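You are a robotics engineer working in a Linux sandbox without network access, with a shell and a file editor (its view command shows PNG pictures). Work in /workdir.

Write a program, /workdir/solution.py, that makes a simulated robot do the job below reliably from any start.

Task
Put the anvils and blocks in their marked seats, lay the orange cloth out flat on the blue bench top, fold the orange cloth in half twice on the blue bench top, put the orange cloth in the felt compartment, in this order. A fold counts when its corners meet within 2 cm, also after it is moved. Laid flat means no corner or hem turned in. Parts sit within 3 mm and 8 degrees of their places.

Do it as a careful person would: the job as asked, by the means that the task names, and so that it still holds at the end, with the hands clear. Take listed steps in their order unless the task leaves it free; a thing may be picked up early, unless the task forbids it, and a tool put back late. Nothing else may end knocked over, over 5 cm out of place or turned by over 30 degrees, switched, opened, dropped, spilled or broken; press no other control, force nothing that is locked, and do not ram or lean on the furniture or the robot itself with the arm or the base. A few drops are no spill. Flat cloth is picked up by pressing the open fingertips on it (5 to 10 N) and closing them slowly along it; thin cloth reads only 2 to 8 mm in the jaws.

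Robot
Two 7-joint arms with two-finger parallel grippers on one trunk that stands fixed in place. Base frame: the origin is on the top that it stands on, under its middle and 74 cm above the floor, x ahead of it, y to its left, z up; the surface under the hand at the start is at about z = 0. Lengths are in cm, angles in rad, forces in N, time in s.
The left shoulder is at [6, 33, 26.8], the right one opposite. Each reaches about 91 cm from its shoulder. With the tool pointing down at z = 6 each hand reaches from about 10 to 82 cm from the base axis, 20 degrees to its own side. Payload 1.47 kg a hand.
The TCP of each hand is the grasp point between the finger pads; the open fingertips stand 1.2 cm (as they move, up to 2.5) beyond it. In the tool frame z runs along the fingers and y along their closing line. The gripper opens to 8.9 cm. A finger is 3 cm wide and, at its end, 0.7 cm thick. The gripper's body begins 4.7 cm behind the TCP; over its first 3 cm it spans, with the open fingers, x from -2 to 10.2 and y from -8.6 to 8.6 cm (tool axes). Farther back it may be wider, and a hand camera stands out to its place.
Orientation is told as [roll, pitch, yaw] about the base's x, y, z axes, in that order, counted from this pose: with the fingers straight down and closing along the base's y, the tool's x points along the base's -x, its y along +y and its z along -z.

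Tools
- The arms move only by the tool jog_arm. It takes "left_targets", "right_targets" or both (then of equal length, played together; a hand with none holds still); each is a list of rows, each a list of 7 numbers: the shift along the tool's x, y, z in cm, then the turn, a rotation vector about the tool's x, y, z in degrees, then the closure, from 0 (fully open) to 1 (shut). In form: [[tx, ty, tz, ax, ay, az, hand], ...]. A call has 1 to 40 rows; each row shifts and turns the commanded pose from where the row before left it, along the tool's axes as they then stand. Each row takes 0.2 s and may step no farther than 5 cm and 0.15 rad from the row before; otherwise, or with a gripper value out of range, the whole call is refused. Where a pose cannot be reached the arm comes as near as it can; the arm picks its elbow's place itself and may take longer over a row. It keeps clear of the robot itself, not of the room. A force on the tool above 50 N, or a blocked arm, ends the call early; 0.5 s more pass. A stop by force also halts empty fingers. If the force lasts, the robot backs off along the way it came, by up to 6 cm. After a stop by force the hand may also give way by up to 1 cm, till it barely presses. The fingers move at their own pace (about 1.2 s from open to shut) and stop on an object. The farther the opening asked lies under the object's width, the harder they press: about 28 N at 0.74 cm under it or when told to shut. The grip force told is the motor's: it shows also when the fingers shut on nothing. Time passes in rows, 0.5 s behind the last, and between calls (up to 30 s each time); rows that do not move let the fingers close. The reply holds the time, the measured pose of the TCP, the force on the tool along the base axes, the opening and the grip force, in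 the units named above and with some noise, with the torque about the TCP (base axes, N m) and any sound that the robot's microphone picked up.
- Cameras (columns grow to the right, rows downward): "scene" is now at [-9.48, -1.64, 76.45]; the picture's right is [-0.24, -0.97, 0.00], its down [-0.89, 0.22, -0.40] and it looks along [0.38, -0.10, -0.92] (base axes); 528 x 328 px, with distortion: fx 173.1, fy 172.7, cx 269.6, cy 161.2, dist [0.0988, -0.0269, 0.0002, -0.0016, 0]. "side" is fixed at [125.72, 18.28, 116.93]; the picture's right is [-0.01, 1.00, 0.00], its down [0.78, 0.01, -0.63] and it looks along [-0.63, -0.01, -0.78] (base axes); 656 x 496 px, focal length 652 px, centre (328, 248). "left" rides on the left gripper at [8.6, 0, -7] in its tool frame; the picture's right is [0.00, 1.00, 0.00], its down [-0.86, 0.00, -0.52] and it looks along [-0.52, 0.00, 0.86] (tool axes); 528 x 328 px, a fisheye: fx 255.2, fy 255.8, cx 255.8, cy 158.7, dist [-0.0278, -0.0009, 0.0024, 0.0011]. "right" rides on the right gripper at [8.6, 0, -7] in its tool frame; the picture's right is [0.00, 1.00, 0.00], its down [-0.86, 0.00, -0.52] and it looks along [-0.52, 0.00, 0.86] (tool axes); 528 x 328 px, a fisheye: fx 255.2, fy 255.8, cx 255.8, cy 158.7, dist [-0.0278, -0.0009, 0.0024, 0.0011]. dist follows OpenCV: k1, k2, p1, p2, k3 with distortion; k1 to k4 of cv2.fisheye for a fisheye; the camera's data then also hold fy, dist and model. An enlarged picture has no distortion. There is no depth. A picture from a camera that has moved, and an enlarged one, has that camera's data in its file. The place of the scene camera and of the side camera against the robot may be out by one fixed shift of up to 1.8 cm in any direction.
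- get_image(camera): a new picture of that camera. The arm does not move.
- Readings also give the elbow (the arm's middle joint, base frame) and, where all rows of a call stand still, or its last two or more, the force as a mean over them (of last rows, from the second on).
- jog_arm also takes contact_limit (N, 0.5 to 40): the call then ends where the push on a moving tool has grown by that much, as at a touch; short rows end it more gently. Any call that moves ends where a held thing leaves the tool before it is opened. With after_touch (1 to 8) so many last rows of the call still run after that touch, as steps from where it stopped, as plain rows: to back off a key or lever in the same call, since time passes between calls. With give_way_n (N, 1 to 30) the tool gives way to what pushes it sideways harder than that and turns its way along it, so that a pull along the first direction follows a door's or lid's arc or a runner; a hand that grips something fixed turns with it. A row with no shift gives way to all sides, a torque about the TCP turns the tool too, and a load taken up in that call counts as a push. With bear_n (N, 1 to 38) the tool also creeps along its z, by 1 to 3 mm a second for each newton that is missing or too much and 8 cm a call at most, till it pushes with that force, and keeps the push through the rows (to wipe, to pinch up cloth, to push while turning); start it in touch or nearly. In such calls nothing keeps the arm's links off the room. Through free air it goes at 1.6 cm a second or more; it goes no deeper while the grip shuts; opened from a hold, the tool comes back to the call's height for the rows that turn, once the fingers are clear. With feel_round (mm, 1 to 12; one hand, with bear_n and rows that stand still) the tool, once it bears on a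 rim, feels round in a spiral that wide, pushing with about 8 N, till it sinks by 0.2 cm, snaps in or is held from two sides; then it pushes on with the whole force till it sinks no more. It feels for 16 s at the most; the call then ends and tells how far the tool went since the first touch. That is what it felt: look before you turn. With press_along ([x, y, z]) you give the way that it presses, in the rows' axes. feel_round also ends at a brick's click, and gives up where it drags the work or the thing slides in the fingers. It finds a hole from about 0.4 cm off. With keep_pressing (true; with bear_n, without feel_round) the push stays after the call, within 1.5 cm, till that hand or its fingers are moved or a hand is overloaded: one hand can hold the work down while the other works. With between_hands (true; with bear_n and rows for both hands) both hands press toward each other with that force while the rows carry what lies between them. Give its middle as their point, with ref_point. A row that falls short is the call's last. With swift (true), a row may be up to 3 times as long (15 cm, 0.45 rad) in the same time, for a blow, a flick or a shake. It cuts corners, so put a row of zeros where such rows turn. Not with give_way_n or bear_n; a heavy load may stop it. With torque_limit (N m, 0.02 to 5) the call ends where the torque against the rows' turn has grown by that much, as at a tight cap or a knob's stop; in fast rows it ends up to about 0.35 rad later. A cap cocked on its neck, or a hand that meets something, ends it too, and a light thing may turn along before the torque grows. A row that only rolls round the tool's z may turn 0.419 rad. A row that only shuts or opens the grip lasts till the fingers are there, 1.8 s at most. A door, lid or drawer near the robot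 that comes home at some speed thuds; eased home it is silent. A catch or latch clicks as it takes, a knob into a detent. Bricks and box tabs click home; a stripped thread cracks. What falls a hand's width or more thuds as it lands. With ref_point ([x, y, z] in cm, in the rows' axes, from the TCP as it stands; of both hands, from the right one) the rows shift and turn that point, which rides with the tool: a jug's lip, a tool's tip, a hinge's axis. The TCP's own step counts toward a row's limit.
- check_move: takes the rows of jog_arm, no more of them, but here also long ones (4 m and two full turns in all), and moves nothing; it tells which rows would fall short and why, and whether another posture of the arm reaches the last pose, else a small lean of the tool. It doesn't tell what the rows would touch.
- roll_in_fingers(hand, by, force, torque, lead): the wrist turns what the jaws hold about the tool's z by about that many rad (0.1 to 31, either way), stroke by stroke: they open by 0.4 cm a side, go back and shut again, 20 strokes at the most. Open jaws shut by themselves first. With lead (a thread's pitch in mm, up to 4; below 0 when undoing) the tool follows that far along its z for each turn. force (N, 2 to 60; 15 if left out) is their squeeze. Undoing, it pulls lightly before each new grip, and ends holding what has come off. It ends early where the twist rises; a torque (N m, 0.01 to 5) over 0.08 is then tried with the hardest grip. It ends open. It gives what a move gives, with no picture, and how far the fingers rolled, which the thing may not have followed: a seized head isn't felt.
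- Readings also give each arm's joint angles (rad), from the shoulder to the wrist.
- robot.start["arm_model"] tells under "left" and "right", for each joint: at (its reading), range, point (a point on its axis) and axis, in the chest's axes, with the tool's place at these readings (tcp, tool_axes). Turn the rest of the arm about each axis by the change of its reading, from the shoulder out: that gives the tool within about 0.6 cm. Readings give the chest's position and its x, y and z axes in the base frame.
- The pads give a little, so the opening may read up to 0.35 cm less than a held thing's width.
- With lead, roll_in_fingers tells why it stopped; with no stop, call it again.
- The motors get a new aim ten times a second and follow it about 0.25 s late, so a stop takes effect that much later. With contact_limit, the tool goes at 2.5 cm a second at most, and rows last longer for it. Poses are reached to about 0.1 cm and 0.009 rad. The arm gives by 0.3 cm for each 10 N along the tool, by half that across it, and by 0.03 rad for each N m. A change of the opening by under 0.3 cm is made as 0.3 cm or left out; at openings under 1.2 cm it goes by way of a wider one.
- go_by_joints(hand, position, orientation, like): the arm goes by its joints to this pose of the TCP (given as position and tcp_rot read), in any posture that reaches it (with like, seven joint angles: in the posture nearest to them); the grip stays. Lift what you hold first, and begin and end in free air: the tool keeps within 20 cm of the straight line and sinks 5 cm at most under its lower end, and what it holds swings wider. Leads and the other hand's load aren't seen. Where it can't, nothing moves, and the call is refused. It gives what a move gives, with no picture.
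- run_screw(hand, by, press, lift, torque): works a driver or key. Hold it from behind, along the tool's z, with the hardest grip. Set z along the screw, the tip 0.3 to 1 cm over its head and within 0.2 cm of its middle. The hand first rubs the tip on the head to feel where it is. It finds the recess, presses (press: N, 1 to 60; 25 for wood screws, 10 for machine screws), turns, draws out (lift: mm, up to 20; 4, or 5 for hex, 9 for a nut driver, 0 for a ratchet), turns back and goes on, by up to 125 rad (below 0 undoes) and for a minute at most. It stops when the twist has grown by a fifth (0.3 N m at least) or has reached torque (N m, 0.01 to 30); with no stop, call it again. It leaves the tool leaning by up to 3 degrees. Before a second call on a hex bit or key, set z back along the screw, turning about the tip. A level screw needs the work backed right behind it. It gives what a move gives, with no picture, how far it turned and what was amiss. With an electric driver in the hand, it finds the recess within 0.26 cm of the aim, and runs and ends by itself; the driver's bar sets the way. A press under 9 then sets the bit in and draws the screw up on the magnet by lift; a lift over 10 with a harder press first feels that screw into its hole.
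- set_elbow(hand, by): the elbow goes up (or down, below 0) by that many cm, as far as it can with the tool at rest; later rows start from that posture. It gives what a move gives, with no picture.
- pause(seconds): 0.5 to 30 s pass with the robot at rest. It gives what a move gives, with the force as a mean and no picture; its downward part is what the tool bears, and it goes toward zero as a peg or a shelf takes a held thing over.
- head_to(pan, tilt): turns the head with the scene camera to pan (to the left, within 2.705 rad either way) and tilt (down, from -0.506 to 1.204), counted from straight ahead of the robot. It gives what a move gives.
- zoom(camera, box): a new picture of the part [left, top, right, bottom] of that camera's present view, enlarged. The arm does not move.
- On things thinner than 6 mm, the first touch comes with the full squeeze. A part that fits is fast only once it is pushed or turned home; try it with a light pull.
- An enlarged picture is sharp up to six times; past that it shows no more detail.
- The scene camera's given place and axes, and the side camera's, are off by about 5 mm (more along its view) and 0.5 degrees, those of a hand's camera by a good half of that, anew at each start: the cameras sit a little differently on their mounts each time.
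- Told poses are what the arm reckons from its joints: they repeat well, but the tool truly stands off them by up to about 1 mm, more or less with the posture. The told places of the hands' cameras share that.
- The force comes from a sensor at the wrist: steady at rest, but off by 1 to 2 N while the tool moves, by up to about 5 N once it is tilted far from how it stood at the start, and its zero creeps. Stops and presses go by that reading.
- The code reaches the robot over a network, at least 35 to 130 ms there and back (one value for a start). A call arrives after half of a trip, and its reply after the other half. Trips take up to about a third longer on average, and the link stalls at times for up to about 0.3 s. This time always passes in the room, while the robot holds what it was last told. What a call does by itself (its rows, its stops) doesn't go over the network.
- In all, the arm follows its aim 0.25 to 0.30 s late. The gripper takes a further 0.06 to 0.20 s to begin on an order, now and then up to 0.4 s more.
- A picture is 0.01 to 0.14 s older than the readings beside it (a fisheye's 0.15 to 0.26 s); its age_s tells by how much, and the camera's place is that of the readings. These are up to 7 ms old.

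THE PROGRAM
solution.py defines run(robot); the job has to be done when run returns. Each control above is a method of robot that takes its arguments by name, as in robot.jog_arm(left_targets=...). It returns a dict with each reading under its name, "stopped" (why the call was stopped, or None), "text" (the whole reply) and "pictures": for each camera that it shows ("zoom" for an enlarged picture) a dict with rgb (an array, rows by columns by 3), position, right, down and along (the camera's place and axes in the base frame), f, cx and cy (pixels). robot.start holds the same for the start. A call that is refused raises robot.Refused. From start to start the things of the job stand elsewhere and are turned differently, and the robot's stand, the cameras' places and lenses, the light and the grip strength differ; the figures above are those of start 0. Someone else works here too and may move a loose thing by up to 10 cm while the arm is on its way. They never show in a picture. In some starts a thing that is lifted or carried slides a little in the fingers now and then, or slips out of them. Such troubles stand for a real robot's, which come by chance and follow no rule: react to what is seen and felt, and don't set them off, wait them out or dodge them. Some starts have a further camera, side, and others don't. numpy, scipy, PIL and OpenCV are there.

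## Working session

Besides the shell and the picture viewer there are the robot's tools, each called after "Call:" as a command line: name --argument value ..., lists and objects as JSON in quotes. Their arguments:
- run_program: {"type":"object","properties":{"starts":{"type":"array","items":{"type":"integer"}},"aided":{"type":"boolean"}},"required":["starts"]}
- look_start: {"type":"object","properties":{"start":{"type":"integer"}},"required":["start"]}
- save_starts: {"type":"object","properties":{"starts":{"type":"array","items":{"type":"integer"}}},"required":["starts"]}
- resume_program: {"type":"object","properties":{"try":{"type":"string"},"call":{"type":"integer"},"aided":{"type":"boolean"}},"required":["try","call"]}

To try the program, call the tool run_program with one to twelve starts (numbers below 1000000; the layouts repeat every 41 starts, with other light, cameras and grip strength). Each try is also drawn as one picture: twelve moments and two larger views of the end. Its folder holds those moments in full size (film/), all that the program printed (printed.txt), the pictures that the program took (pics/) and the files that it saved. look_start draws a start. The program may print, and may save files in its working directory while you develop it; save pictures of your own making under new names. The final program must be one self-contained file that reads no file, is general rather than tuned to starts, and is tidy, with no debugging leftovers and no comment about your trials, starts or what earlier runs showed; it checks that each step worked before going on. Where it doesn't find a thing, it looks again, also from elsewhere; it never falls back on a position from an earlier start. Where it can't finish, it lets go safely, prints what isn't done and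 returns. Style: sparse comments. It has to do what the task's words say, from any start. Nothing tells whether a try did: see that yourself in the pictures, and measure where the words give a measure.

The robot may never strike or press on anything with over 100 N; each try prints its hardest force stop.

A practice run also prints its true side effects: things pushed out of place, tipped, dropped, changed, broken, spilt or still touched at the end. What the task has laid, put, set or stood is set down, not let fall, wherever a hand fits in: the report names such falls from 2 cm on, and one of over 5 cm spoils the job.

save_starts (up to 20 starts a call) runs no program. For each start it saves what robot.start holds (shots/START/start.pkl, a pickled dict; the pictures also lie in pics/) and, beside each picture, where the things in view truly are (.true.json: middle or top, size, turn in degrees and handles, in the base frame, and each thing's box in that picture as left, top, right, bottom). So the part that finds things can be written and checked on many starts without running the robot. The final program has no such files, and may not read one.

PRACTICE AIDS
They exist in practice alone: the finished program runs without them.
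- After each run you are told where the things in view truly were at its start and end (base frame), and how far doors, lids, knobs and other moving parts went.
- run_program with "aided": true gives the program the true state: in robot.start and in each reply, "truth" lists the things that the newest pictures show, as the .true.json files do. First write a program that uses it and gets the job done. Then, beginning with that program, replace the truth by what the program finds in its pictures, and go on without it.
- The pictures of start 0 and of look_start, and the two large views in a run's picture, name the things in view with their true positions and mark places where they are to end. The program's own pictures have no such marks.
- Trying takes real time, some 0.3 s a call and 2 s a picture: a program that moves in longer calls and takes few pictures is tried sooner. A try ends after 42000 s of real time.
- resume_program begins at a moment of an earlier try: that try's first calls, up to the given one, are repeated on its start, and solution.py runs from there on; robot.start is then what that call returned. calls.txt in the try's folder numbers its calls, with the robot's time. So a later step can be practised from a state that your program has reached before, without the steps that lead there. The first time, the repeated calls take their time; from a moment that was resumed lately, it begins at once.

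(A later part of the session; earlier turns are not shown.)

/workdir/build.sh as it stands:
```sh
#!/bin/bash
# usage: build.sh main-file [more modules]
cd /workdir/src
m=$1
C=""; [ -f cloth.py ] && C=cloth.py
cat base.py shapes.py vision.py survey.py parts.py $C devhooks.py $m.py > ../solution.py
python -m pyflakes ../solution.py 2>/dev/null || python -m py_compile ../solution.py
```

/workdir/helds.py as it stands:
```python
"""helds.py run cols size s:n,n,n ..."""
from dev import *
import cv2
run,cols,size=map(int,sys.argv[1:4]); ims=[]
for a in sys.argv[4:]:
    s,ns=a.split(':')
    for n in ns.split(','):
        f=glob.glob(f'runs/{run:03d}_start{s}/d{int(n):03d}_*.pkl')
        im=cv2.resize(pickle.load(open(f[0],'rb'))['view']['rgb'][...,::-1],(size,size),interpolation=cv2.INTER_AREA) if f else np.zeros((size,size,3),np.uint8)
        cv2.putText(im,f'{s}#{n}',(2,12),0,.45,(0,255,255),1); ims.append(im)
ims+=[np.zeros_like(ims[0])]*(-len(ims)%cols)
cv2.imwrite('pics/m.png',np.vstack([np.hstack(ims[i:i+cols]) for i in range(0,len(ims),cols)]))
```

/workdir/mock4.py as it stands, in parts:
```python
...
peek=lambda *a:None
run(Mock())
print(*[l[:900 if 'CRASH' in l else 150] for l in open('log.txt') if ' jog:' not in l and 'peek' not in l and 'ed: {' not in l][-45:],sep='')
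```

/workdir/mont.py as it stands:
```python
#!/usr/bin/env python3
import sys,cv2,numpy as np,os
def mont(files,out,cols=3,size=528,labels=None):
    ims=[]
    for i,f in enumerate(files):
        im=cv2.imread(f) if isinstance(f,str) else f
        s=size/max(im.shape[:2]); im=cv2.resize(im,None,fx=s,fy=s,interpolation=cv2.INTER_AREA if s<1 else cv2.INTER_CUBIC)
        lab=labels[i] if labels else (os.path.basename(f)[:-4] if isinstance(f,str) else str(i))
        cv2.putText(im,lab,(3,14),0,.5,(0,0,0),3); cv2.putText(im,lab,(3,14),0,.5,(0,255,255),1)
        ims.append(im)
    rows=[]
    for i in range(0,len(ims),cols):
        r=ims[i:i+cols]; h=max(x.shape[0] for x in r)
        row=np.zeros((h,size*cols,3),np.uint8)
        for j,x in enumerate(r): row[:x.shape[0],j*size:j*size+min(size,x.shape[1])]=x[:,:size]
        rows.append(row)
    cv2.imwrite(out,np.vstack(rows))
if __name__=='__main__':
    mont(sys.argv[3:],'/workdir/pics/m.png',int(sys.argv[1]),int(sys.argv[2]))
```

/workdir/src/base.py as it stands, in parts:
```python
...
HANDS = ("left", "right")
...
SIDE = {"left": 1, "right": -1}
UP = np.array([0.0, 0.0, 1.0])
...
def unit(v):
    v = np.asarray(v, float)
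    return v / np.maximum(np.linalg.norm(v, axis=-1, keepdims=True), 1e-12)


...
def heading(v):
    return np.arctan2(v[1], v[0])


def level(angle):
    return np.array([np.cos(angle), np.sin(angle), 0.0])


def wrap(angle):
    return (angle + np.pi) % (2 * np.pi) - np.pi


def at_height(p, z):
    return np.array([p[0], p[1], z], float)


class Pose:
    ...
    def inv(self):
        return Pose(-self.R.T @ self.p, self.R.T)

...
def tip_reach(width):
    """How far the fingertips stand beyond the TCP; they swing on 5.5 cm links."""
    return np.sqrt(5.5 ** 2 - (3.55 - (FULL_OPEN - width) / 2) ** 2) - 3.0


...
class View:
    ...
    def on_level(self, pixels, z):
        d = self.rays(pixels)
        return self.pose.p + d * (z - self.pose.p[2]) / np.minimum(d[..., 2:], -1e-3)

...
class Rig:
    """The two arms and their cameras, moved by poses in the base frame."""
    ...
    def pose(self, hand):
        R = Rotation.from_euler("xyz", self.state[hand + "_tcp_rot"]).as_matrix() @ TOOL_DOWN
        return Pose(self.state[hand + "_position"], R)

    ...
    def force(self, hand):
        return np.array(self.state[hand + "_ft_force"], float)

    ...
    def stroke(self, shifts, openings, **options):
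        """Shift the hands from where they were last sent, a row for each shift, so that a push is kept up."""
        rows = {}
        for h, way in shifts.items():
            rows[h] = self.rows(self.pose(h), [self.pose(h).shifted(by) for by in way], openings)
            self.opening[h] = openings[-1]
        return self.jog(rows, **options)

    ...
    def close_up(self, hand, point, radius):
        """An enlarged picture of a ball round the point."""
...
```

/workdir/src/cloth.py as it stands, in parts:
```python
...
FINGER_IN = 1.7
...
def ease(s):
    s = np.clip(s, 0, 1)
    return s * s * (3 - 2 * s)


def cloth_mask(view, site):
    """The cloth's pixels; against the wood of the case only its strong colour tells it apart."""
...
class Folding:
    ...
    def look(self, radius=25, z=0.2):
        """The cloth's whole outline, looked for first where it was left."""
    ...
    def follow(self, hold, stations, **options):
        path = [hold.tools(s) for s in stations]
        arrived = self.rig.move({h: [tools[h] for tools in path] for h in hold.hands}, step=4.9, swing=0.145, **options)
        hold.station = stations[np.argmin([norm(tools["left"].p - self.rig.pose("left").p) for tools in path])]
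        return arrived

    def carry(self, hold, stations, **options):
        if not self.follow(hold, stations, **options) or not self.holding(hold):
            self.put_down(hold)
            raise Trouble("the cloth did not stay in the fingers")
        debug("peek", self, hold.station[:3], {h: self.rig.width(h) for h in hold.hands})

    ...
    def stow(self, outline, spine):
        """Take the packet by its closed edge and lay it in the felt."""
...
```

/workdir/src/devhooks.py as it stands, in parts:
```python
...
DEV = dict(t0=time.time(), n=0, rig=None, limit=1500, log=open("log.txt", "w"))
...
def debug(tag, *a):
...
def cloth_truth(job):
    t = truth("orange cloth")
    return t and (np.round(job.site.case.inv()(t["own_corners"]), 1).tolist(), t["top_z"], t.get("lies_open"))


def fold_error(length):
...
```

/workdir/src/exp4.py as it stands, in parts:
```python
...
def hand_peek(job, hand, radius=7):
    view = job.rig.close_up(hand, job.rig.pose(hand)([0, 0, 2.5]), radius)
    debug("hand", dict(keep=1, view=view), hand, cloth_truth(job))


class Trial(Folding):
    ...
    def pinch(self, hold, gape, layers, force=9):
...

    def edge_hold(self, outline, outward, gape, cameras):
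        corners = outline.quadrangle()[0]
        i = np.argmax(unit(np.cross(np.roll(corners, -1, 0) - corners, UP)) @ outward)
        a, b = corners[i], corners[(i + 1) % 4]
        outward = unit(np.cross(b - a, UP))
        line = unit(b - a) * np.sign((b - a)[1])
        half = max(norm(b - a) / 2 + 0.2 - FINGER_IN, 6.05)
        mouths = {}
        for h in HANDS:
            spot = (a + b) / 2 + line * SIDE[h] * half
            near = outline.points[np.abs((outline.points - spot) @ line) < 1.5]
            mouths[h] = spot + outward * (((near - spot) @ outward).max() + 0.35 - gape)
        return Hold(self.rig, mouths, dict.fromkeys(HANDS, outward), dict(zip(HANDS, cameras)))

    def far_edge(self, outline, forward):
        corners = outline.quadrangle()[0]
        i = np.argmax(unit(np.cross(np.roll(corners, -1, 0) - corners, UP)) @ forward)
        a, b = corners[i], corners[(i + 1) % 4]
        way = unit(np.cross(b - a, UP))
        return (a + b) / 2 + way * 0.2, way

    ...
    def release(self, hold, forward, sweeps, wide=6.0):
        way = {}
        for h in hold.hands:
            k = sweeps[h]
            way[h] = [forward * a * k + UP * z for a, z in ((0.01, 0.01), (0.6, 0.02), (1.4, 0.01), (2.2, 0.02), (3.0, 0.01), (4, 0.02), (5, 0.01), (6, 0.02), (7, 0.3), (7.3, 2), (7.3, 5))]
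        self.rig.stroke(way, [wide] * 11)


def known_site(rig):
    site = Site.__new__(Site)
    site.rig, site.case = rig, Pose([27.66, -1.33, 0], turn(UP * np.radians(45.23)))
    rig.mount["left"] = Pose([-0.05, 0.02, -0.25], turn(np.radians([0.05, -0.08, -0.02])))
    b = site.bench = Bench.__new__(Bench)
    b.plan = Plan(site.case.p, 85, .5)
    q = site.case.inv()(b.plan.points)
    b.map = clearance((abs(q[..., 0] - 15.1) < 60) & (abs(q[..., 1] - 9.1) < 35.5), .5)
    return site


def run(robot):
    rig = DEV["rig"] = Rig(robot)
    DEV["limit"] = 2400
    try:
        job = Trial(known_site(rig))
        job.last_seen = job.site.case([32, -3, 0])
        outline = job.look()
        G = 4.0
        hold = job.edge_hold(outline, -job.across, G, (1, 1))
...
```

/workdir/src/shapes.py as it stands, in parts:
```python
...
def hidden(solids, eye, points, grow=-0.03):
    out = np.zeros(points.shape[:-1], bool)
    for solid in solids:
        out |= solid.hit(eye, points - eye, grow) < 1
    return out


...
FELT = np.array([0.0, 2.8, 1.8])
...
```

```bash
cd /workdir; grep -v ' jog:' runs/011_start7/log.txt | cut -c1-220; python helds.py 11 5 320 7:2,3,4,5,6,7,8,9,10,11,12,13,14,15,16,17,18,19
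```

```text
[126 957] look: #1 924.33 [29.23 30.26 30.18 30.61] 0.61 ([[47.8, -18.1, 0.1], [16.9, -17.8, 0.1], [15.7, 12.0, 0.1], [46.7, 12.6, 0.1]], 1.4, 0.94)
[132 987] pressed: {'left': ([ 0.2, -0.1,  0.6]), 'right': ([0.3, 0. , 1.3])} {'left': np.float64(-0.1), 'right': np.float64(0.1)}
[135 1026] pinched: {'left': 0.21, 'right': 0.21}
[135 1028] hand: #2 left ([[47.8, -14.3, 1.4], [17.0, -13.9, 1.2], [15.7, 12.0, 0.1], [46.8, 12.4, 0.1]], 2.7, 0.87)
[139 1085] peek: #3 {'left': 0.21, 'right': 0.21} ([[46.4, 9.1, 1.0], [15.6, 8.4, 0.8], [15.3, 12.4, 0.1], [46.0, 14.4, 0.1]], 2.3, 0.5)
[139 1088] hand: #4 left ([[46.4, 9.1, 1.0], [15.6, 8.4, 0.8], [15.3, 12.4, 0.1], [46.0, 14.4, 0.1]], 2.3, 0.5)
[147 1140] look: #5 478.14 [15.35 32.01 14.88 30.18] 0.68 ([[46.4, 7.4, 1.0], [15.6, 6.8, 0.5], [15.3, 12.6, 0.1], [45.9, 14.6, 0.1]], 1.7, 0.5)
[147 1140] FOLDED: ('ERR', 7.29)
[147 1142] peek: #6 ([[46.4, 7.4, 1.0], [15.6, 6.8, 0.5], [15.3, 12.6, 0.1], [45.9, 14.6, 0.1]], 1.7, 0.5)
[155 1175] pressed: {'left': ([ 0.8, -0.1,  1.4]), 'right': ([0.3, 0.2, 1.3])} {'left': np.float64(-0.1), 'right': np.float64(0.2)}
[159 1246] pinched: {'left': 0.21, 'right': 0.23}
[159 1251] hand: #7 left ([[46.3, 6.5, 0.9], [16.3, 4.5, 3.2], [19.0, 11.6, 1.2], [45.6, 13.8, 0.1]], 4.0, 0.46)
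[159 1257] hand: #8 right ([[46.3, 6.5, 0.9], [16.3, 4.4, 3.2], [19.0, 11.6, 1.2], [45.6, 13.8, 0.1]], 4.0, 0.46)
[162 1314] peek: #9 {'left': 0.21, 'right': 0.23} ([[37.1, 4.7, 0.4], [13.3, 4.0, 13.9], [14.1, 11.0, 11.1], [36.6, 12.7, 0.1]], 14.4, 0.38)
[162 1317] far: #10 ([[37.1, 4.7, 0.4], [13.3, 4.0, 13.9], [14.1, 11.0, 11.1], [36.6, 12.7, 0.1]], 14.4, 0.38)
[162 1317] moved: -9.58
[167 1390] peek: #11 {'left': 0.21, 'right': 0.23} ([[39.2, 6.2, 0.6], [33.4, 4.3, 3.5], [33.0, 12.0, 1.1], [36.9, 13.8, 0.1]], 3.8, 0.26)
[167 1393] hand: #12 left ([[39.2, 6.2, 0.6], [33.4, 4.3, 3.5], [33.0, 12.0, 1.1], [36.9, 13.8, 0.1]], 3.8, 0.26)
[174 1463] look: #13 246.99 [15.19 16.14 15.77 15.28] 0.57 ([[39.2, 5.9, 0.4], [38.8, 6.1, 1.5], [35.7, 12.7, 1.3], [36.9, 13.8, 0.1]], 2.5, 0.26)
[174 1463] FOLDED: ('ERR', 8.28)
[174 1464] peek: #14 ([[39.2, 5.9, 0.4], [38.8, 6.1, 1.5], [35.7, 12.7, 1.3], [36.9, 13.8, 0.1]], 2.5, 0.26)
[181 1498] pressed: {'left': ([-0.1,  1.1,  2. ]), 'right': ([0.4, 0.4, 3. ])} {'left': np.float64(-0.1), 'right': np.float64(0.4)}
[185 1553] pinched: {'left': 0.23, 'right': 1.07}
[185 1556] hand: #15 left ([[41.4, 6.6, 0.4], [40.0, 6.6, 1.2], [35.8, 13.5, 1.1], [38.9, 14.6, 0.1]], 3.3, 0.25)
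[188 1596] peek: #16 {'left': 0.23, 'right': 1.07} ([[22.3, 4.6, 0.4], [20.8, 4.6, 1.3], [17.7, 12.0, 0.9], [20.9, 12.8, 0.1]], 9.3, 0.19)
[190 1630] peek: #17 {'left': 0.23, 'right': 1.07} ([[10.0, 3.2, 3.1], [8.0, 3.5, 2.9], [6.0, 11.3, 3.1], [9.4, 12.0, 1.9]], 4.9, 0.24)
[206 1703] look: #18 262.26 [14.61 15.78 14.77 17.24] 4.74 ([[10.0, 3.2, 3.1], [8.0, 3.5, 2.9], [6.1, 11.4, 3.0], [9.5, 12.0, 1.9]], 4.1, 0.27)
[206 1703] STOWED: ('ERR', 9.01)
[206 1705] peek: #19 ([[10.0, 3.2, 3.1], [8.0, 3.5, 2.9], [6.1, 11.4, 3.0], [9.5, 12.0, 1.9]], 4.1, 0.27)
```

View /workdir/pics/m.png

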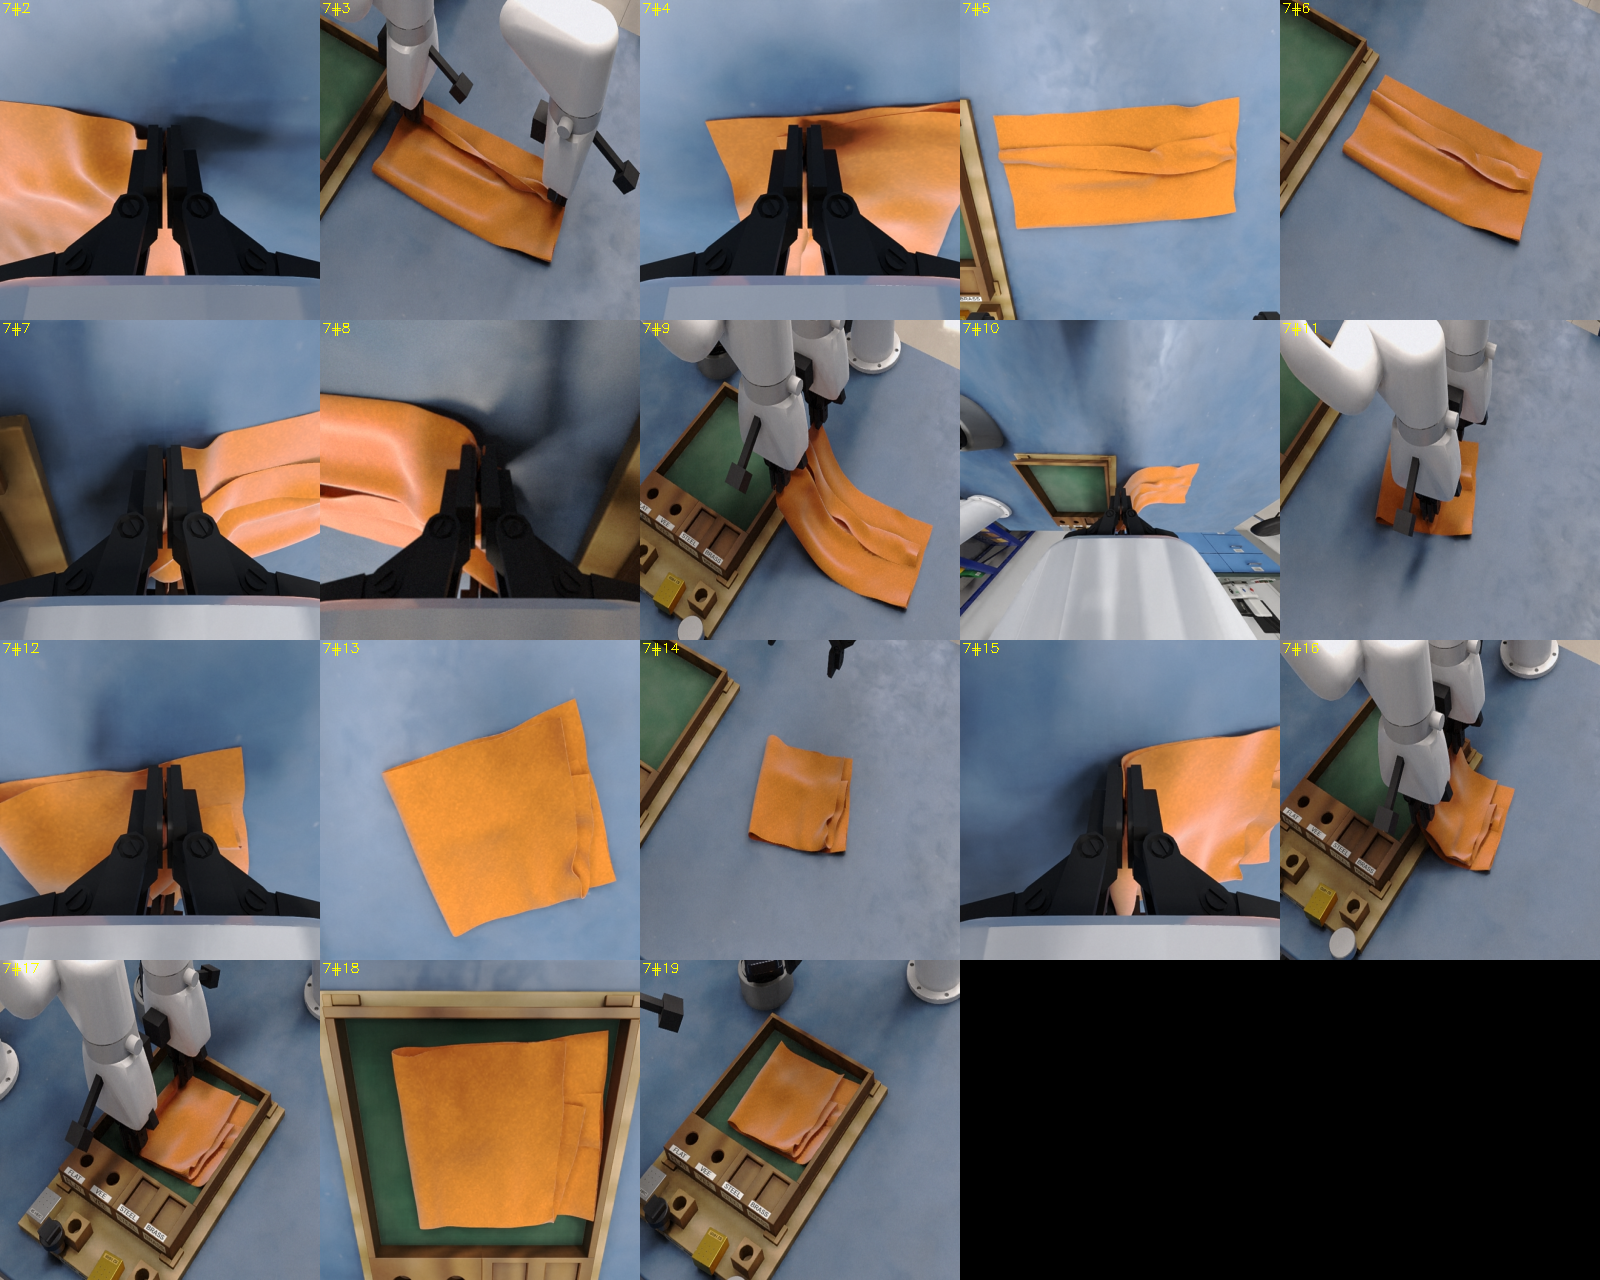

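```bash
cd /workdir
python - <<'E'
s=open('/workdir/src/exp4.py').read()
i=s.index('def known_site')
head=s[:i].rstrip()+'''

    def corner_ahead(self, hand, guess, forward, side):
        view = self.rig.close_up(hand, guess, 7)
        points = view.on_level(np.argwhere(cloth_mask(view, self.site))[::3, ::-1], 0.2) - guess
        a, b = points @ forward, points @ side
        tip = np.argmax(np.where(np.hypot(a, b) < 9, 2 * a + b, -99))
        a0 = a[(b < b[tip] - 0.5) & (b > b[tip] - 3)].max()
        b0 = b[(a < a0 - 0.5) & (a > a0 - 2.2) & (b < 9)].max()
        corner = at_height(guess + a0 * forward + b0 * side, 0)
        debug("corner", dict(keep=1, view=view), hand, self.site.case.inv()(corner), a0, b0, cloth_truth(self))
        return corner

    def aim(self, hold, forward, ahead):
        tips = {h: at_height(self.rig.pose(h)([0, 0, tip_reach(0)]), 0) for h in HANDS}
        side = unit(tips["left"] - tips["right"])
        corners = [self.corner_ahead(h, tips[h] + forward * ahead + side * SIDE[h] * FINGER_IN, forward, side * SIDE[h]) for h in HANDS]
        way = unit(np.cross(corners[0] - corners[1], UP))
        return np.mean(corners, 0), way * np.sign(way @ forward)

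    def arc(self, hold, end, heights, n=16):
        start = hold.station
        return [np.array([*at_height(start + (end - start) * s, np.interp(s, *heights)), *(start + (end - start) * s)[3:]])
                for s in ease(np.arange(1, n + 1) / n)]

    def station(self, hold, point, z, outward):
        return np.array([*at_height(point, z), hold.station[3] + wrap(heading(outward) - hold.station[3]), 0, 0])


'''
tail=s[i:s.index('def run(robot)')]
open('/workdir/src/exp4.py','w').write(head+tail)
open('/workdir/src/exp5.py','w').write('''
def stow_trial(job, outline, G):
        hold = job.edge_hold(outline, -job.along, G, (1, -1))
        job.pinch(hold, G, 4)
        edge, forward = job.far_edge(outline, job.along)
        length = (edge - hold.station[:3]) @ forward
        end = job.station(hold, job.site.case(FELT) + job.along * ((length + G - 0.35) / 2 - length - 1.5), FELT[2] + 0.8, -job.along)
        job.carry(hold, job.arc(hold, end, ([0, 0.25, 0.75, 1], [1.3, 7, 7, end[2]]), 18))
        job.release(hold, -job.along, dict(left=0, right=0), 5.0)
        job.last_seen = job.site.case(FELT)
        outline = job.look(13, FELT[2] + 0.4)
        debug("STOWED", fold_error(15))


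def run(robot):
    rig = DEV["rig"] = Rig(robot)
    DEV["limit"] = 2400
    try:
        job = Trial(known_site(rig))
        job.last_seen = job.site.case([32, -3, 0])
        outline = job.look()
        G = 4.0
        D = G - 0.35
        hold = job.edge_hold(outline, -job.across, G, (1, 1))
        job.pinch(hold, G, 1)
        out, hem = -job.across, job.site.case([32.5, -5, 0])
        top = job.station(hold, hem + out * 9, 30.5, out)
        job.carry(hold, [hold.station + (top - hold.station) * ease([s, s, 0.1 + 1.1 * s, s, s, s]) for s in np.arange(1, 15) / 14])
        job.carry(hold, job.arc(hold, job.station(hold, hem - out * 22.0, 12, out), ([0, 0.6, 1], [30.5, 12, 12]), 15))
        job.carry(hold, job.arc(hold, job.station(hold, hem - out * (D + 2), 3, out), ([0, 0.5, 1], [12, 11.5, 3]), 12), rest=2)
        hem, out = job.aim(hold, out, D + 2)
        job.carry(hold, job.arc(hold, job.station(hold, hem - out * D, 0.6, out), ([0, 1], [3, 0.6]), 5), rest=1)
        job.aim(hold, out, D)
        job.release(hold, out, dict(left=0, right=0), 8.0)
        job.last_seen = hem - 7.5 * out
        outline = job.look(19, 0.3)
        debug("FOLDED", fold_error(30))
        debug("peek", job, job.last_seen)
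        if fold_error(30)[1] > 3:
            return

        hold = job.edge_hold(outline, -job.along, G, (1, -1))
        job.pinch(hold, G, 2)
        hand_peek(job, "right")
        edge, forward = job.far_edge(outline, job.along)
        top = hold.station + [*(UP * 12 - forward * 5), 0, 0, 0]
        job.carry(hold, [hold.station + (top - hold.station) * ease([s - 0.2 * (1 - s), s - 0.2 * (1 - s), 0.15 + 1.2 * s, s, s, s]) for s in np.arange(1, 10) / 9])
        edge = edge - 10 * forward
        job.carry(hold, job.arc(hold, job.station(hold, edge - forward * (D + 2), 3, -forward), ([0, 0.5, 1], [12, 12, 3]), 12), rest=2)
        edge, forward = job.aim(hold, forward, D + 2)
        job.carry(hold, job.arc(hold, job.station(hold, edge - forward * D, 1.0, -forward), ([0, 1], [3, 1.0]), 5))
        way = [forward * a + UP * z for a, z in ((0.6, 0.02), (1.4, 0.01), (2.2, 0.02), (3.0, 0.01), (4, 0.02), (5, 0.01), (6, 0.02), (6.6, 0.3), (6.8, 2), (6.8, 5))]
        rig.stroke(dict.fromkeys(HANDS, way), [0, 0] + [4.0] * 8)
        job.last_seen = edge - 7.5 * forward
        outline = job.look(12, 0.5)
        debug("FOLDED", fold_error(15))
        debug("peek", job, job.last_seen)
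        if fold_error(15)[1] < 4:
            stow_trial(job, outline, G)
    except (Exception, OutOfTime):
        debug("CRASH", traceback.format_exc()[-900:])
''')
E
cat > bx.sh <<'E'
#!/bin/bash
cd /workdir; cat src/exp4.py src/$1.py > src/_x.py; ./build.sh _x
E
chmod +x bx.sh; ./bx.sh exp5; sed -i 's/^run(Mock())/fold_error=lambda *a:(0,0)\nTrial.corner_ahead=lambda s,h,g,f,side:g\nrun(Mock())/' mock4.py; python mock4.py 7
```

```text
[10 0] look: #1 929.73 [30.3  29.97 30.34 30.39] 0.29 None
[38 0] look: #6 469.56 [15.18 30.16 15.2  30.36] 0.19 None
[38 0] FOLDED: (0, 0)
[48 0] hand: #8 right None
[63 1] look: #12 236.35 [15.33 15.2  15.18 15.25] 0.13 None
[63 1] FOLDED: (0, 0)
[85 1] look: #15 196.17 [13.65 13.85 13.66 13.89] 0.21 None
[85 1] STOWED: (0, 0)
```

Call:
resume_program --try "010_start7" --call 43 --aided true

```text
start 7: the program ran to its end; ended at 206 s after 44 calls; force stops 0; side effects: none; picture: runs/012_start7/film.png
truly, at the start (base frame, cm): flat anvil middle [51.6, -9.6, 1.8], turned 12.0 degrees; vee anvil middle [39.2, -20.1, 3.4], turned -50.0 degrees; steel hardness block middle [33.4, -21.4, 2.1], turned 45.0 degrees; brass hardness block middle [44.7, -12.7, 2.1], turned -130.0 degrees; orange cloth middle [65.9, 21.5, 2.2], its own corners [[58.5, 21.8, 0.7], [69.7, 29.6, 2.3], [66.0, 25.4, 5.8], [64.1, 7.4, 0.1]], 26% lying open; blue bench top top [31.8, 15.6, 0.0], turned 45.0 degrees; felt compartment top [25.6, 0.5, 1.8], turned 45.0 degrees; anvil case middle [27.6, -1.5, 2.7], turned 45.0 degrees; anvil case work board middle [30.0, -3.9, 1.7], turned 45.0 degrees
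truly, at the end (base frame, cm): flat anvil middle [51.6, -9.6, 1.8], turned 12.0 degrees; vee anvil middle [41.1, -17.0, 3.4], turned -42.0 degrees; steel hardness block middle [35.0, -19.2, 2.1], turned 49.0 degrees; brass hardness block middle [45.8, -9.9, 2.1], turned -127.0 degrees; orange cloth middle [43.8, 19.0, 0.4], its own corners [[53.2, 22.1, 0.2], [51.5, 17.9, 1.4], [47.2, 14.7, 0.5], [53.7, 21.6, 0.1]], 24% lying open; blue bench top top [31.8, 15.6, 0.0], turned 45.0 degrees; felt compartment top [26.1, 2.1, 1.8], turned 49.0 degrees; anvil case middle [28.3, 0.2, 2.7], turned 49.0 degrees; anvil case work board middle [30.9, -1.9, 1.7], turned 49.0 degrees
```

```bash
cd /workdir; grep -v ' jog:' runs/012_start7/log.txt | cut -c1-200; python helds.py 12 6 266 7:2,3,4,5,6,7,8,9,10,11,12,13,14,15,16,17,18,19; python - <<'E'
from dev import *
for f in sorted(glob.glob('runs/012_start7/d*.pkl')):
    d=pickle.load(open(f,'rb')); print(f[-13:-4],[(t['centre'],t['yaw']) for t in d['truth'] if t['name']=='anvil case'],end=';')
E
```

```text
[126 8] look: #1 923.54 [29.4  30.21 30.01 30.62] 0.63 ([[47.8, -18.1, 0.1], [16.9, -17.8, 0.1], [15.7, 12.0, 0.1], [46.7, 12.6, 0.1]], 1.4, 0.94)
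[132 32] pressed: {'left': ([-0.2, -0.3,  1.4]), 'right': ([ 0.2, -0.1,  1.8])} {'left': np.float64(-0.2), 'right': np.float64(0.1)}
[135 68] pinched: {'left': 0.21, 'right': 0.21}
[139 117] peek: #2 {'left': 0.21, 'right': 0.21} ([[47.4, -14.1, 30.9], [17.0, -13.9, 30.6], [16.1, -11.7, 2.3], [46.8, -14.6, 2.9]], 32.1, 0.1)
[143 165] peek: #3 {'left': 0.21, 'right': 0.21} ([[47.4, 16.8, 12.0], [16.9, 17.0, 12.0], [16.7, -3.9, 0.1], [47.4, -3.0, 0.1]], 13.5, 0.68)
[146 209] peek: #4 {'left': 0.21, 'right': 0.21} ([[47.4, 0.5, 3.3], [17.0, 0.6, 3.1], [16.7, -3.9, 0.1], [47.4, -3.0, 0.1]], 4.6, 0.49)
[146 212] corner: #5 left [47.77 -2.8   0.  ] -2.22 -0.08 ([[47.4, 0.5, 3.3], [17.0, 0.6, 3.1], [16.7, -3.9, 0.1], [47.4, -3.0, 0.1]], 4.6, 0.49)
[146 219] corner: #6 right [  8.44 -14.32   0.  ] 9.31 8.80 ([[47.4, 0.5, 3.3], [17.0, 0.6, 3.1], [16.7, -3.9, 0.1], [47.4, -3.0, 0.1]], 4.6, 0.49)
[149 251] peek: #7 {'left': 0.21, 'right': 0.21} ([[41.5, -0.9, 0.8], [12.8, -9.2, 1.1], [13.8, -12.7, 0.1], [42.8, -2.7, 0.1]], 3.1, 0.46)
[149 254] corner: #8 left [43.1  -2.59  0.  ] -1.45 0.70 ([[41.5, -0.9, 0.8], [12.8, -9.2, 1.1], [13.8, -12.7, 0.1], [42.8, -2.7, 0.1]], 3.1, 0.46)
[149 259] corner: #9 right [  6.82 -20.56   0.  ] 5.55 8.98 ([[41.4, -1.0, 0.8], [12.8, -9.2, 1.1], [13.8, -12.7, 0.1], [42.8, -2.7, 0.1]], 3.1, 0.46)
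[157 321] look: #10 439.04 [28.25 14.17 30.69 13.9 ] 1.31 ([[42.3, 0.4, 0.2], [13.4, -11.1, 0.4], [13.8, -12.9, 0.1], [42.9, -1.5, 0.1]], 3.2, 0.47)
[157 321] FOLDED: ('ERR', 1.93)
[157 322] peek: #11 ([[42.3, 0.4, 0.2], [13.4, -11.1, 0.4], [13.8, -12.9, 0.1], [42.9, -1.5, 0.1]], 3.2, 0.47)
[170 372] pressed: {'left': ([-11.8,   5.8,  32. ]), 'right': ([-0.4,  0. , 11. ])} {'left': np.float64(-0.1), 'right': np.float64(0.3)}
[174 427] pinched: {'left': 0.36, 'right': 0.17}
[174 430] hand: #12 right ([[42.4, 0.2, 0.3], [16.7, -11.8, 2.1], [15.6, -12.0, 0.1], [42.9, -1.0, 0.1]], 4.0, 0.43)
[178 497] peek: #13 {'left': 0.36, 'right': 0.17} ([[32.6, -2.1, 0.3], [12.3, -13.4, 12.8], [9.6, -7.3, 4.6], [33.0, -3.4, 0.1]], 14.0, 0.35)
[181 550] peek: #14 {'left': 0.36, 'right': 0.17} ([[32.8, -2.5, 0.4], [28.2, -6.2, 3.8], [21.7, -4.8, 0.8], [33.1, -3.5, 0.1]], 4.9, 0.24)
[181 553] corner: #15 left [28.37 11.27  0.  ] 0.56 1.89 ([[32.8, -2.5, 0.4], [28.2, -6.2, 3.8], [21.7, -4.8, 0.8], [33.1, -3.5, 0.1]], 4.9, 0.24)
[181 558] corner: #16 right [33.39 -3.87  0.  ] -0.00 -1.43 ([[32.8, -2.5, 0.4], [28.2, -6.2, 3.8], [21.7, -4.8, 0.8], [33.1, -3.5, 0.1]], 4.9, 0.24)
[183 596] peek: #17 {'left': 0.36, 'right': 0.17} ([[33.0, -2.0, 0.5], [29.5, -3.9, 1.8], [23.5, -1.5, 3.4], [33.2, -2.9, 0.1]], 3.4, 0.24)
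[191 661] unbent: time: 190.7 | left_position: [42.35, 27.91, 10.02] | left_tcp_rot: [0.0, -0.001, -0.457] | left_ft_force: [0.6, -0.2, -0.3] | left_wrist_torque: [0.01, 0.1, -0.01] | left_width: 8.88
[205 705] look: #18 225.45 [13.98 16.2  14.22 15.21] 0.48 ([[34.6, -1.6, 0.2], [30.4, -3.4, 1.4], [25.1, -2.6, 0.5], [34.6, -2.3, 0.1]], 2.4, 0.24)
[205 705] FOLDED: ('ERR', 9.53)
[205 707] peek: #19 ([[34.6, -1.6, 0.2], [30.4, -3.4, 1.4], [25.1, -2.6, 0.5], [34.6, -2.3, 0.1]], 2.4, 0.24)
d001_look [([27.6, -1.5, 2.7], 45.0)];d002_peek [([27.6, -1.5, 2.7], 45.0)];d003_peek [([27.6, -1.5, 2.7], 45.0)];d004_peek [([27.6, -1.5, 2.7], 45.0)];05_corner [([27.6, -1.5, 2.7], 45.0)];06_corner [([27.6, -1.5, 2.7], 45.0)];d007_peek [([27.6, -1.5, 2.7], 45.0)];08_corner [([27.6, -1.5, 2.7], 45.0)];09_corner [([27.6, -1.5, 2.7], 45.0)];d010_look [([26.3, -2.0, 2.7], 48.0)];d011_peek [([26.3, -2.0, 2.7], 48.0)];d012_hand [([28.3, 0.2, 2.7], 49.0)];d013_peek [([28.3, 0.2, 2.7], 49.0)];d014_peek [([28.3, 0.2, 2.7], 49.0)];15_corner [([28.3, 0.2, 2.7], 49.0)];16_corner [([28.3, 0.2, 2.7], 49.0)];d017_peek [([28.3, 0.2, 2.7], 49.0)];d018_look [([28.3, 0.2, 2.7], 49.0)];d019_peek [([28.3, 0.2, 2.7], 49.0)];
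```

View /workdir/pics/m.png

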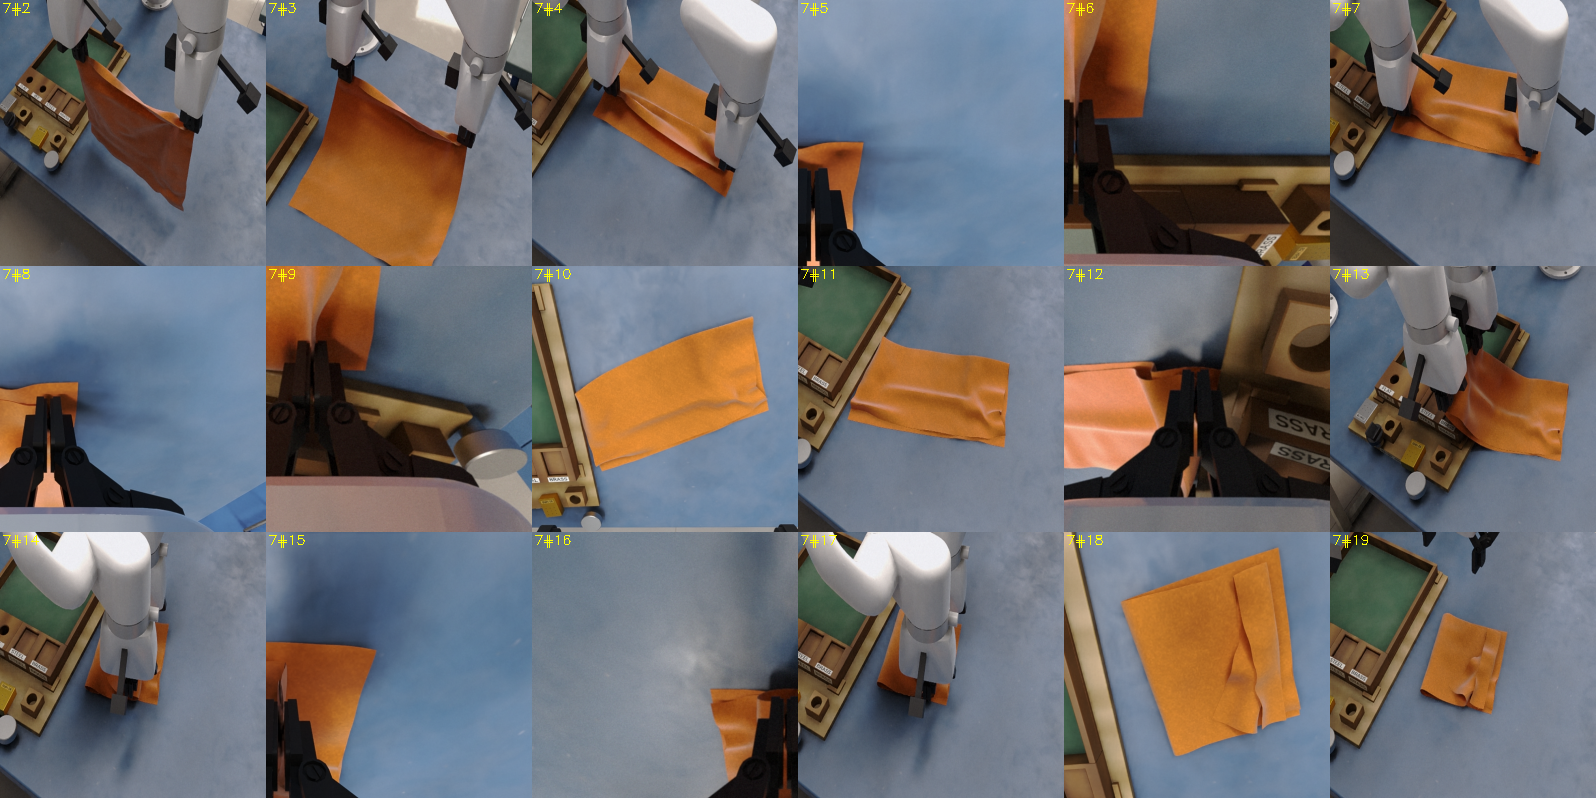

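```bash
cd /workdir; python - <<'E'
s=open('/workdir/src/exp4.py').read()
s=s.replace('''        points = view.on_level(np.argwhere(cloth_mask(view, self.site))[::3, ::-1], 0.2) - guess
''','''        points = view.on_level(np.argwhere(cloth_mask(view, self.site))[::3, ::-1], 0.2)
        points = points[~hidden(self.obstacles + view.fingers, view.pose.p, points, 0.3)] - guess
''').replace("np.hypot(a, b) < 9","np.hypot(a, b) < 6").replace("(b < 9)","(b < 6)")
s=s.replace("a0 = a[(b < b[tip] - 0.5) & (b > b[tip] - 3)].max()","a0 = a[(b < b[tip] - 0.5) & (b > b[tip] - 3) & (a < 6)].max()")
s=s.replace("def edge_hold(self, outline, outward, gape, cameras):","def edge_hold(self, outline, outward, gape, cameras, inset=-0.35):").replace("max() + 0.35 - gape)","max() - inset - gape)")
s=s.replace('''    def station(self''','''    def unpinch(self, hold, gape, force=6):
        rig = self.rig
        idle = {h: rig.force(h)[2] for h in hold.hands}
        out = level(hold.station[3])
        low = np.array([*at_height(hold.station[:3] - 0.6 * out, 0), *hold.station[3:]])
        self.follow(hold, np.linspace(hold.station, low, 5)[1:], rest=2)
        debug("landed", {h: rig.force(h) for h in hold.hands}, idle)
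        hand_peek(self, "left", 5)
        widths = [0, *np.linspace(1.2, gape, 6)] + [gape] * 5
        lifts = [0] * 9 + [0.6, 2, 5]
        rig.stroke({h: [UP * (z + tip_reach(w) - tip_reach(0) - 0.03 * (force + idle[h] - rig.force(h)[2])) + out * w / 2 for w, z in zip(widths, lifts)]
                    for h in hold.hands}, widths)

    def station(self''')
open('/workdir/src/exp4.py','w').write(s)
s=open('/workdir/src/exp5.py').read()
i=s.index("        G = 4.0\n"); j=s.index("    except (Exc")
s=s[:i]+'''        G = 3.5
        D = G + 0.9
        hold = job.edge_hold(outline, -job.across, G, (1, 1), 0.9)
        job.pinch(hold, G, 0)
        hand_peek(job, "left", 5)
        out, hem = -job.across, job.site.case([33.5, -5, 0])
        top = job.station(hold, hem + out * 9, 30, out)
        job.follow(hold, [hold.station + (top - hold.station) * ease([s, s, 0.1 + 1.1 * s, s, s, s]) for s in np.arange(1, 15) / 14])
        job.follow(hold, job.arc(hold, job.station(hold, hem - out * (24.1 - D), 12, out), ([0, 0.6, 1], [30, 12, 12]), 15))
        job.carry(hold, job.arc(hold, job.station(hold, hem - out * (D + 1.5), 3.5, out), ([0, 0.5, 1], [12, 11.5, 3.5]), 12), rest=2)
        hem, out = job.aim(hold, out, D + 1.5)
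        job.carry(hold, job.arc(hold, job.station(hold, hem - out * (D - 0.6), 2.0, out), ([0, 1], [3.5, 2.0]), 4), rest=2)
        job.unpinch(hold, G + 0.2)
        job.last_seen = hem - 7.5 * out
        outline = job.look(19, 0.3)
        debug("FOLDED", fold_error(30))
        debug("peek", job, job.last_seen)
        if fold_error(30)[1] > 2:
            return

        D = G - 0.35
        hold = job.edge_hold(outline, -job.along, G, (1, -1))
        job.pinch(hold, G, 2.5)
        hand_peek(job, "right", 5)
        out, hem = job.way(125), job.site.case([27, 5, 0])
        top = job.station(hold, hem + out * 8, 31, out)
        job.carry(hold, [hold.station + (top - hold.station) * ease([s, s, 0.1 + 1.1 * s, s, s, s]) for s in np.arange(1, 17) / 16])
        job.carry(hold, job.arc(hold, job.station(hold, hem - out * (24.1 - D), 12, out), ([0, 0.6, 1], [31, 12, 12]), 15))
        job.carry(hold, job.arc(hold, job.station(hold, hem - out * (D + 1.5), 3.5, out), ([0, 0.5, 1], [12, 11.5, 3.5]), 12), rest=2)
        hem, out = job.aim(hold, out, D + 1.5)
        job.carry(hold, job.arc(hold, job.station(hold, hem - out * D, 1.2, out), ([0, 1], [3.5, 1.2]), 4))
        job.release(hold, out, dict(left=0, right=0), 7.0)
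        job.last_seen = hem - 7.5 * out
        outline = job.look(12, 0.5)
        debug("FOLDED", fold_error(15))
        debug("peek", job, job.last_seen)
'''+s[j:]
open('/workdir/src/exp5.py','w').write(s)
E
./bx.sh exp5; python mock4.py 7; grep -n "def hidden" -A12 src/*.py | head -20; grep -n "def gripper_solids" -A14 src/shapes.py; grep -n "def is_orange" -A6 src/*.py | head
```

```text
[10 0] look: #1 929.73 [30.3  29.97 30.34 30.39] 0.29 None
[18 0] hand: #2 left None
[33 0] hand: #5 left None
[40 0] look: #6 470.20 [15.19 30.19 15.36 30.24] 0.17 None
[40 0] FOLDED: (0, 0)
[49 0] hand: #8 right None
[71 1] look: #13 188.36 [12.14 15.21 12.16 15.29] 0.12 None
[74 1] look: #14 237.37 [15.13 15.16 15.11 15.2 ] 0.19 None
[74 1] FOLDED: (0, 0)

src/shapes.py:34:def hidden(solids, eye, points, grow=-0.03):
src/shapes.py-35-    out = np.zeros(points.shape[:-1], bool)
src/shapes.py-36-    for solid in solids:
src/shapes.py-37-        out |= solid.hit(eye, points - eye, grow) < 1
src/shapes.py-38-    return out
src/shapes.py-39-
src/shapes.py-40-
src/shapes.py-41-def line_edge(a, b, face1=UP, face2=UP, spacing=0.25):
src/shapes.py-42-    """Edge samples, each with its point, tangent and the normals of the faces that meet there."""
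src/shapes.py-43-    a, b = np.array(a, float), np.array(b, float)
src/shapes.py-44-    n = max(1, round(norm(b - a) / spacing))
src/shapes.py-45-    return np.array([[a + (b - a) * (i + 0.5) / n, unit(b - a), unit(face1), unit(face2)] for i in range(n)])
src/shapes.py-46-
147:def gripper_solids(width):
148-    """The fingers, their links and the hand's body, in the tool frame."""
149-    tip, solids = tip_reach(width), []
150-    for side in (1, -1):
151-        solids += [Solid([1.55, 0.36, 1.0], [0, side * (width / 2 + 0.36), tip - 1.0]),
152-                   Solid([1.55, 0.6, 2.3], [0, side * (width / 2 + 0.6), tip - 3.9]),
153-                   Solid([1.7, 1.7, 2.0], [0, side * (width / 2 + 2.2), tip - 6.3])]
154-    return solids + [Solid([3.8, 5.5, 5.0], [0, 0, -12.5]), Solid([4.5, 4.5, 8.0], [0, 0, -22], True)]
155-
156-
157-def gripper_points(width):
158-    """Points on the skin of the hand and of its camera, in the tool frame."""
159-    grid = np.stack(np.meshgrid(*[np.linspace(-1, 1, 5)] * 3), -1).reshape(-1, 3)
160-    grid = grid[np.abs(grid).max(1) == 1]
161-    camera = [Solid([2.0, 2.5, 2.4], [8.4, 0, -7.8]), Solid([3.0, 2.5, 1.5], [6.0, 0, -11.0])]
src/survey.py:29:def is_orange(rgb):
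src/survey.py-30-    hue, saturation, value = colours(rgb)
src/survey.py-31-    return ((hue < 42) | (hue > 345)) & (saturation > 0.3) & (value > 0.06)
src/survey.py-32-
src/survey.py-33-
src/survey.py-34-class Bench:
src/survey.py-35-    """The blue top as far as the views show it, with the case and the cloth on it but without the robot's feet."""
```

Call:
resume_program --try "010_start7" --call 43 --aided true

```text
start 7: the program ran to its end; ended at 176 s after 27 calls; force stops 0; side effects: anvil cloth is still touched; picture: runs/013_start7/film.png
truly, at the start (base frame, cm): flat anvil middle [51.6, -9.6, 1.8], turned 12.0 degrees; vee anvil middle [39.2, -20.1, 3.4], turned -50.0 degrees; steel hardness block middle [33.4, -21.4, 2.1], turned 45.0 degrees; brass hardness block middle [44.7, -12.7, 2.1], turned -130.0 degrees; orange cloth middle [65.9, 21.5, 2.2], its own corners [[58.5, 21.8, 0.7], [69.7, 29.6, 2.3], [66.0, 25.4, 5.8], [64.1, 7.4, 0.1]], 26% lying open; blue bench top top [31.8, 15.6, 0.0], turned 45.0 degrees; felt compartment top [25.6, 0.5, 1.8], turned 45.0 degrees; anvil case middle [27.6, -1.5, 2.7], turned 45.0 degrees; anvil case work board middle [30.0, -3.9, 1.7], turned 45.0 degrees
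truly, at the end (base frame, cm): flat anvil middle [51.6, -9.6, 1.8], turned 12.0 degrees; vee anvil middle [39.2, -20.1, 3.4], turned -50.0 degrees; steel hardness block middle [33.4, -21.4, 2.1], turned 45.0 degrees; brass hardness block middle [44.7, -12.7, 2.1], turned -130.0 degrees; orange cloth middle [41.4, 27.9, 1.2], its own corners [[33.5, 19.5, 0.2], [43.8, 35.1, 1.8], [48.9, 32.9, 0.1], [32.9, 19.9, 0.1]], 27% lying open; blue bench top top [31.8, 15.6, 0.0], turned 45.0 degrees; felt compartment top [25.6, 0.5, 1.8], turned 45.0 degrees; anvil case middle [27.6, -1.5, 2.7], turned 45.0 degrees; anvil case work board middle [30.0, -3.9, 1.7], turned 45.0 degrees
```

```bash
cd /workdir; grep -v ' jog:.*  $' runs/013_start7/log.txt | sed 's/np.float64//g' | cut -c1-330 | tail -n +3; python helds.py 13 6 266 7:2,3,6,7,8,9,10,11,12
```

```text
[135 97] pinched: {'left': 0.21, 'right': 0.21}
[135 100] hand: #2 left ([[47.8, -14.6, 0.1], [17.0, -14.2, 0.1], [15.8, 12.0, 0.1], [46.8, 12.5, 0.1]], 2.5, 0.87)
[146 281] peek: #3 {'left': 0.21, 'right': 0.21} ([[48.6, 0.3, 2.1], [17.7, 0.6, 2.0], [17.1, -5.0, 0.1], [47.8, -5.2, 0.1]], 5.0, 0.49)
[146 284] corner: #4 left [48.13 -4.96  0.  ] 0.01 -0.69 ([[48.6, 0.3, 2.1], [17.7, 0.6, 2.0], [17.1, -5.0, 0.1], [47.8, -5.2, 0.1]], 5.0, 0.49)
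[146 296] corner: #5 right [17.45 -4.81  0.  ] -0.15 0.71 ([[48.6, 0.3, 2.1], [17.7, 0.6, 2.0], [17.1, -5.0, 0.1], [47.8, -5.2, 0.1]], 5.0, 0.49)
[148 341] peek: #6 {'left': 0.21, 'right': 0.21} ([[48.0, -1.9, 0.6], [17.0, -1.3, 0.3], [16.4, -5.5, 0.1], [47.3, -5.8, 0.1]], 3.4, 0.5)
[150 375] landed: {'left': ([ 0.5, -0.6,  3.8]), 'right': ([ 0.5, -0.5,  4.1])} {'left': (0.0), 'right': (0.5)}
[150 379] hand: #7 left ([[48.0, -2.3, 0.1], [17.3, -1.9, 0.2], [16.6, -5.6, 0.1], [47.5, -5.8, 0.1]], 2.0, 0.51)
[158 444] look: #8 486.67 [15.19 30.58 15.34 31.24] 0.81 ([[48.1, -5.3, 0.2], [17.1, -5.3, 0.2], [16.4, -6.2, 0.1], [47.5, -6.1, 0.1]], 1.3, 0.5)
[158 444] FOLDED: ('ERR', 1.11)
[158 446] peek: #9 ([[48.1, -5.3, 0.2], [17.1, -5.3, 0.2], [16.4, -6.2, 0.1], [47.5, -6.1, 0.1]], 1.3, 0.5)
[165 487] pressed: {'left': ([ 1.3, -0.3,  1.6]), 'right': ([ 0.8, -0.9,  2.8])} {'left': (-0.1), 'right': (0.2)}
[168 544] pinched: {'left': 0.17, 'right': 0.0}
[168 548] hand: #10 right ([[50.2, -5.4, 0.2], [18.9, -5.2, 0.2], [18.6, -6.0, 0.1], [49.5, -6.1, 0.1]], 2.1, 0.49)
[176 674] CRASH: Traceback (most recent call last): |   File "solution.py", line 1957, in run |     job.carry(hold, [hold.station + (top - hold.station) * ease([s, s, 0.1 + 1.1 * s, s, s, s]) for s in np.arange(1, 17) / 16]) |     ~~~~~~~~~^^^^^^^^^^^^^^^^^^^^^^^^^^^^^^^^^^^^^^^^^^^^^^^^^^^^^^^^^^^^^^^^^^^^^^^^^^^^^^^^^^^^^^^^^^
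```

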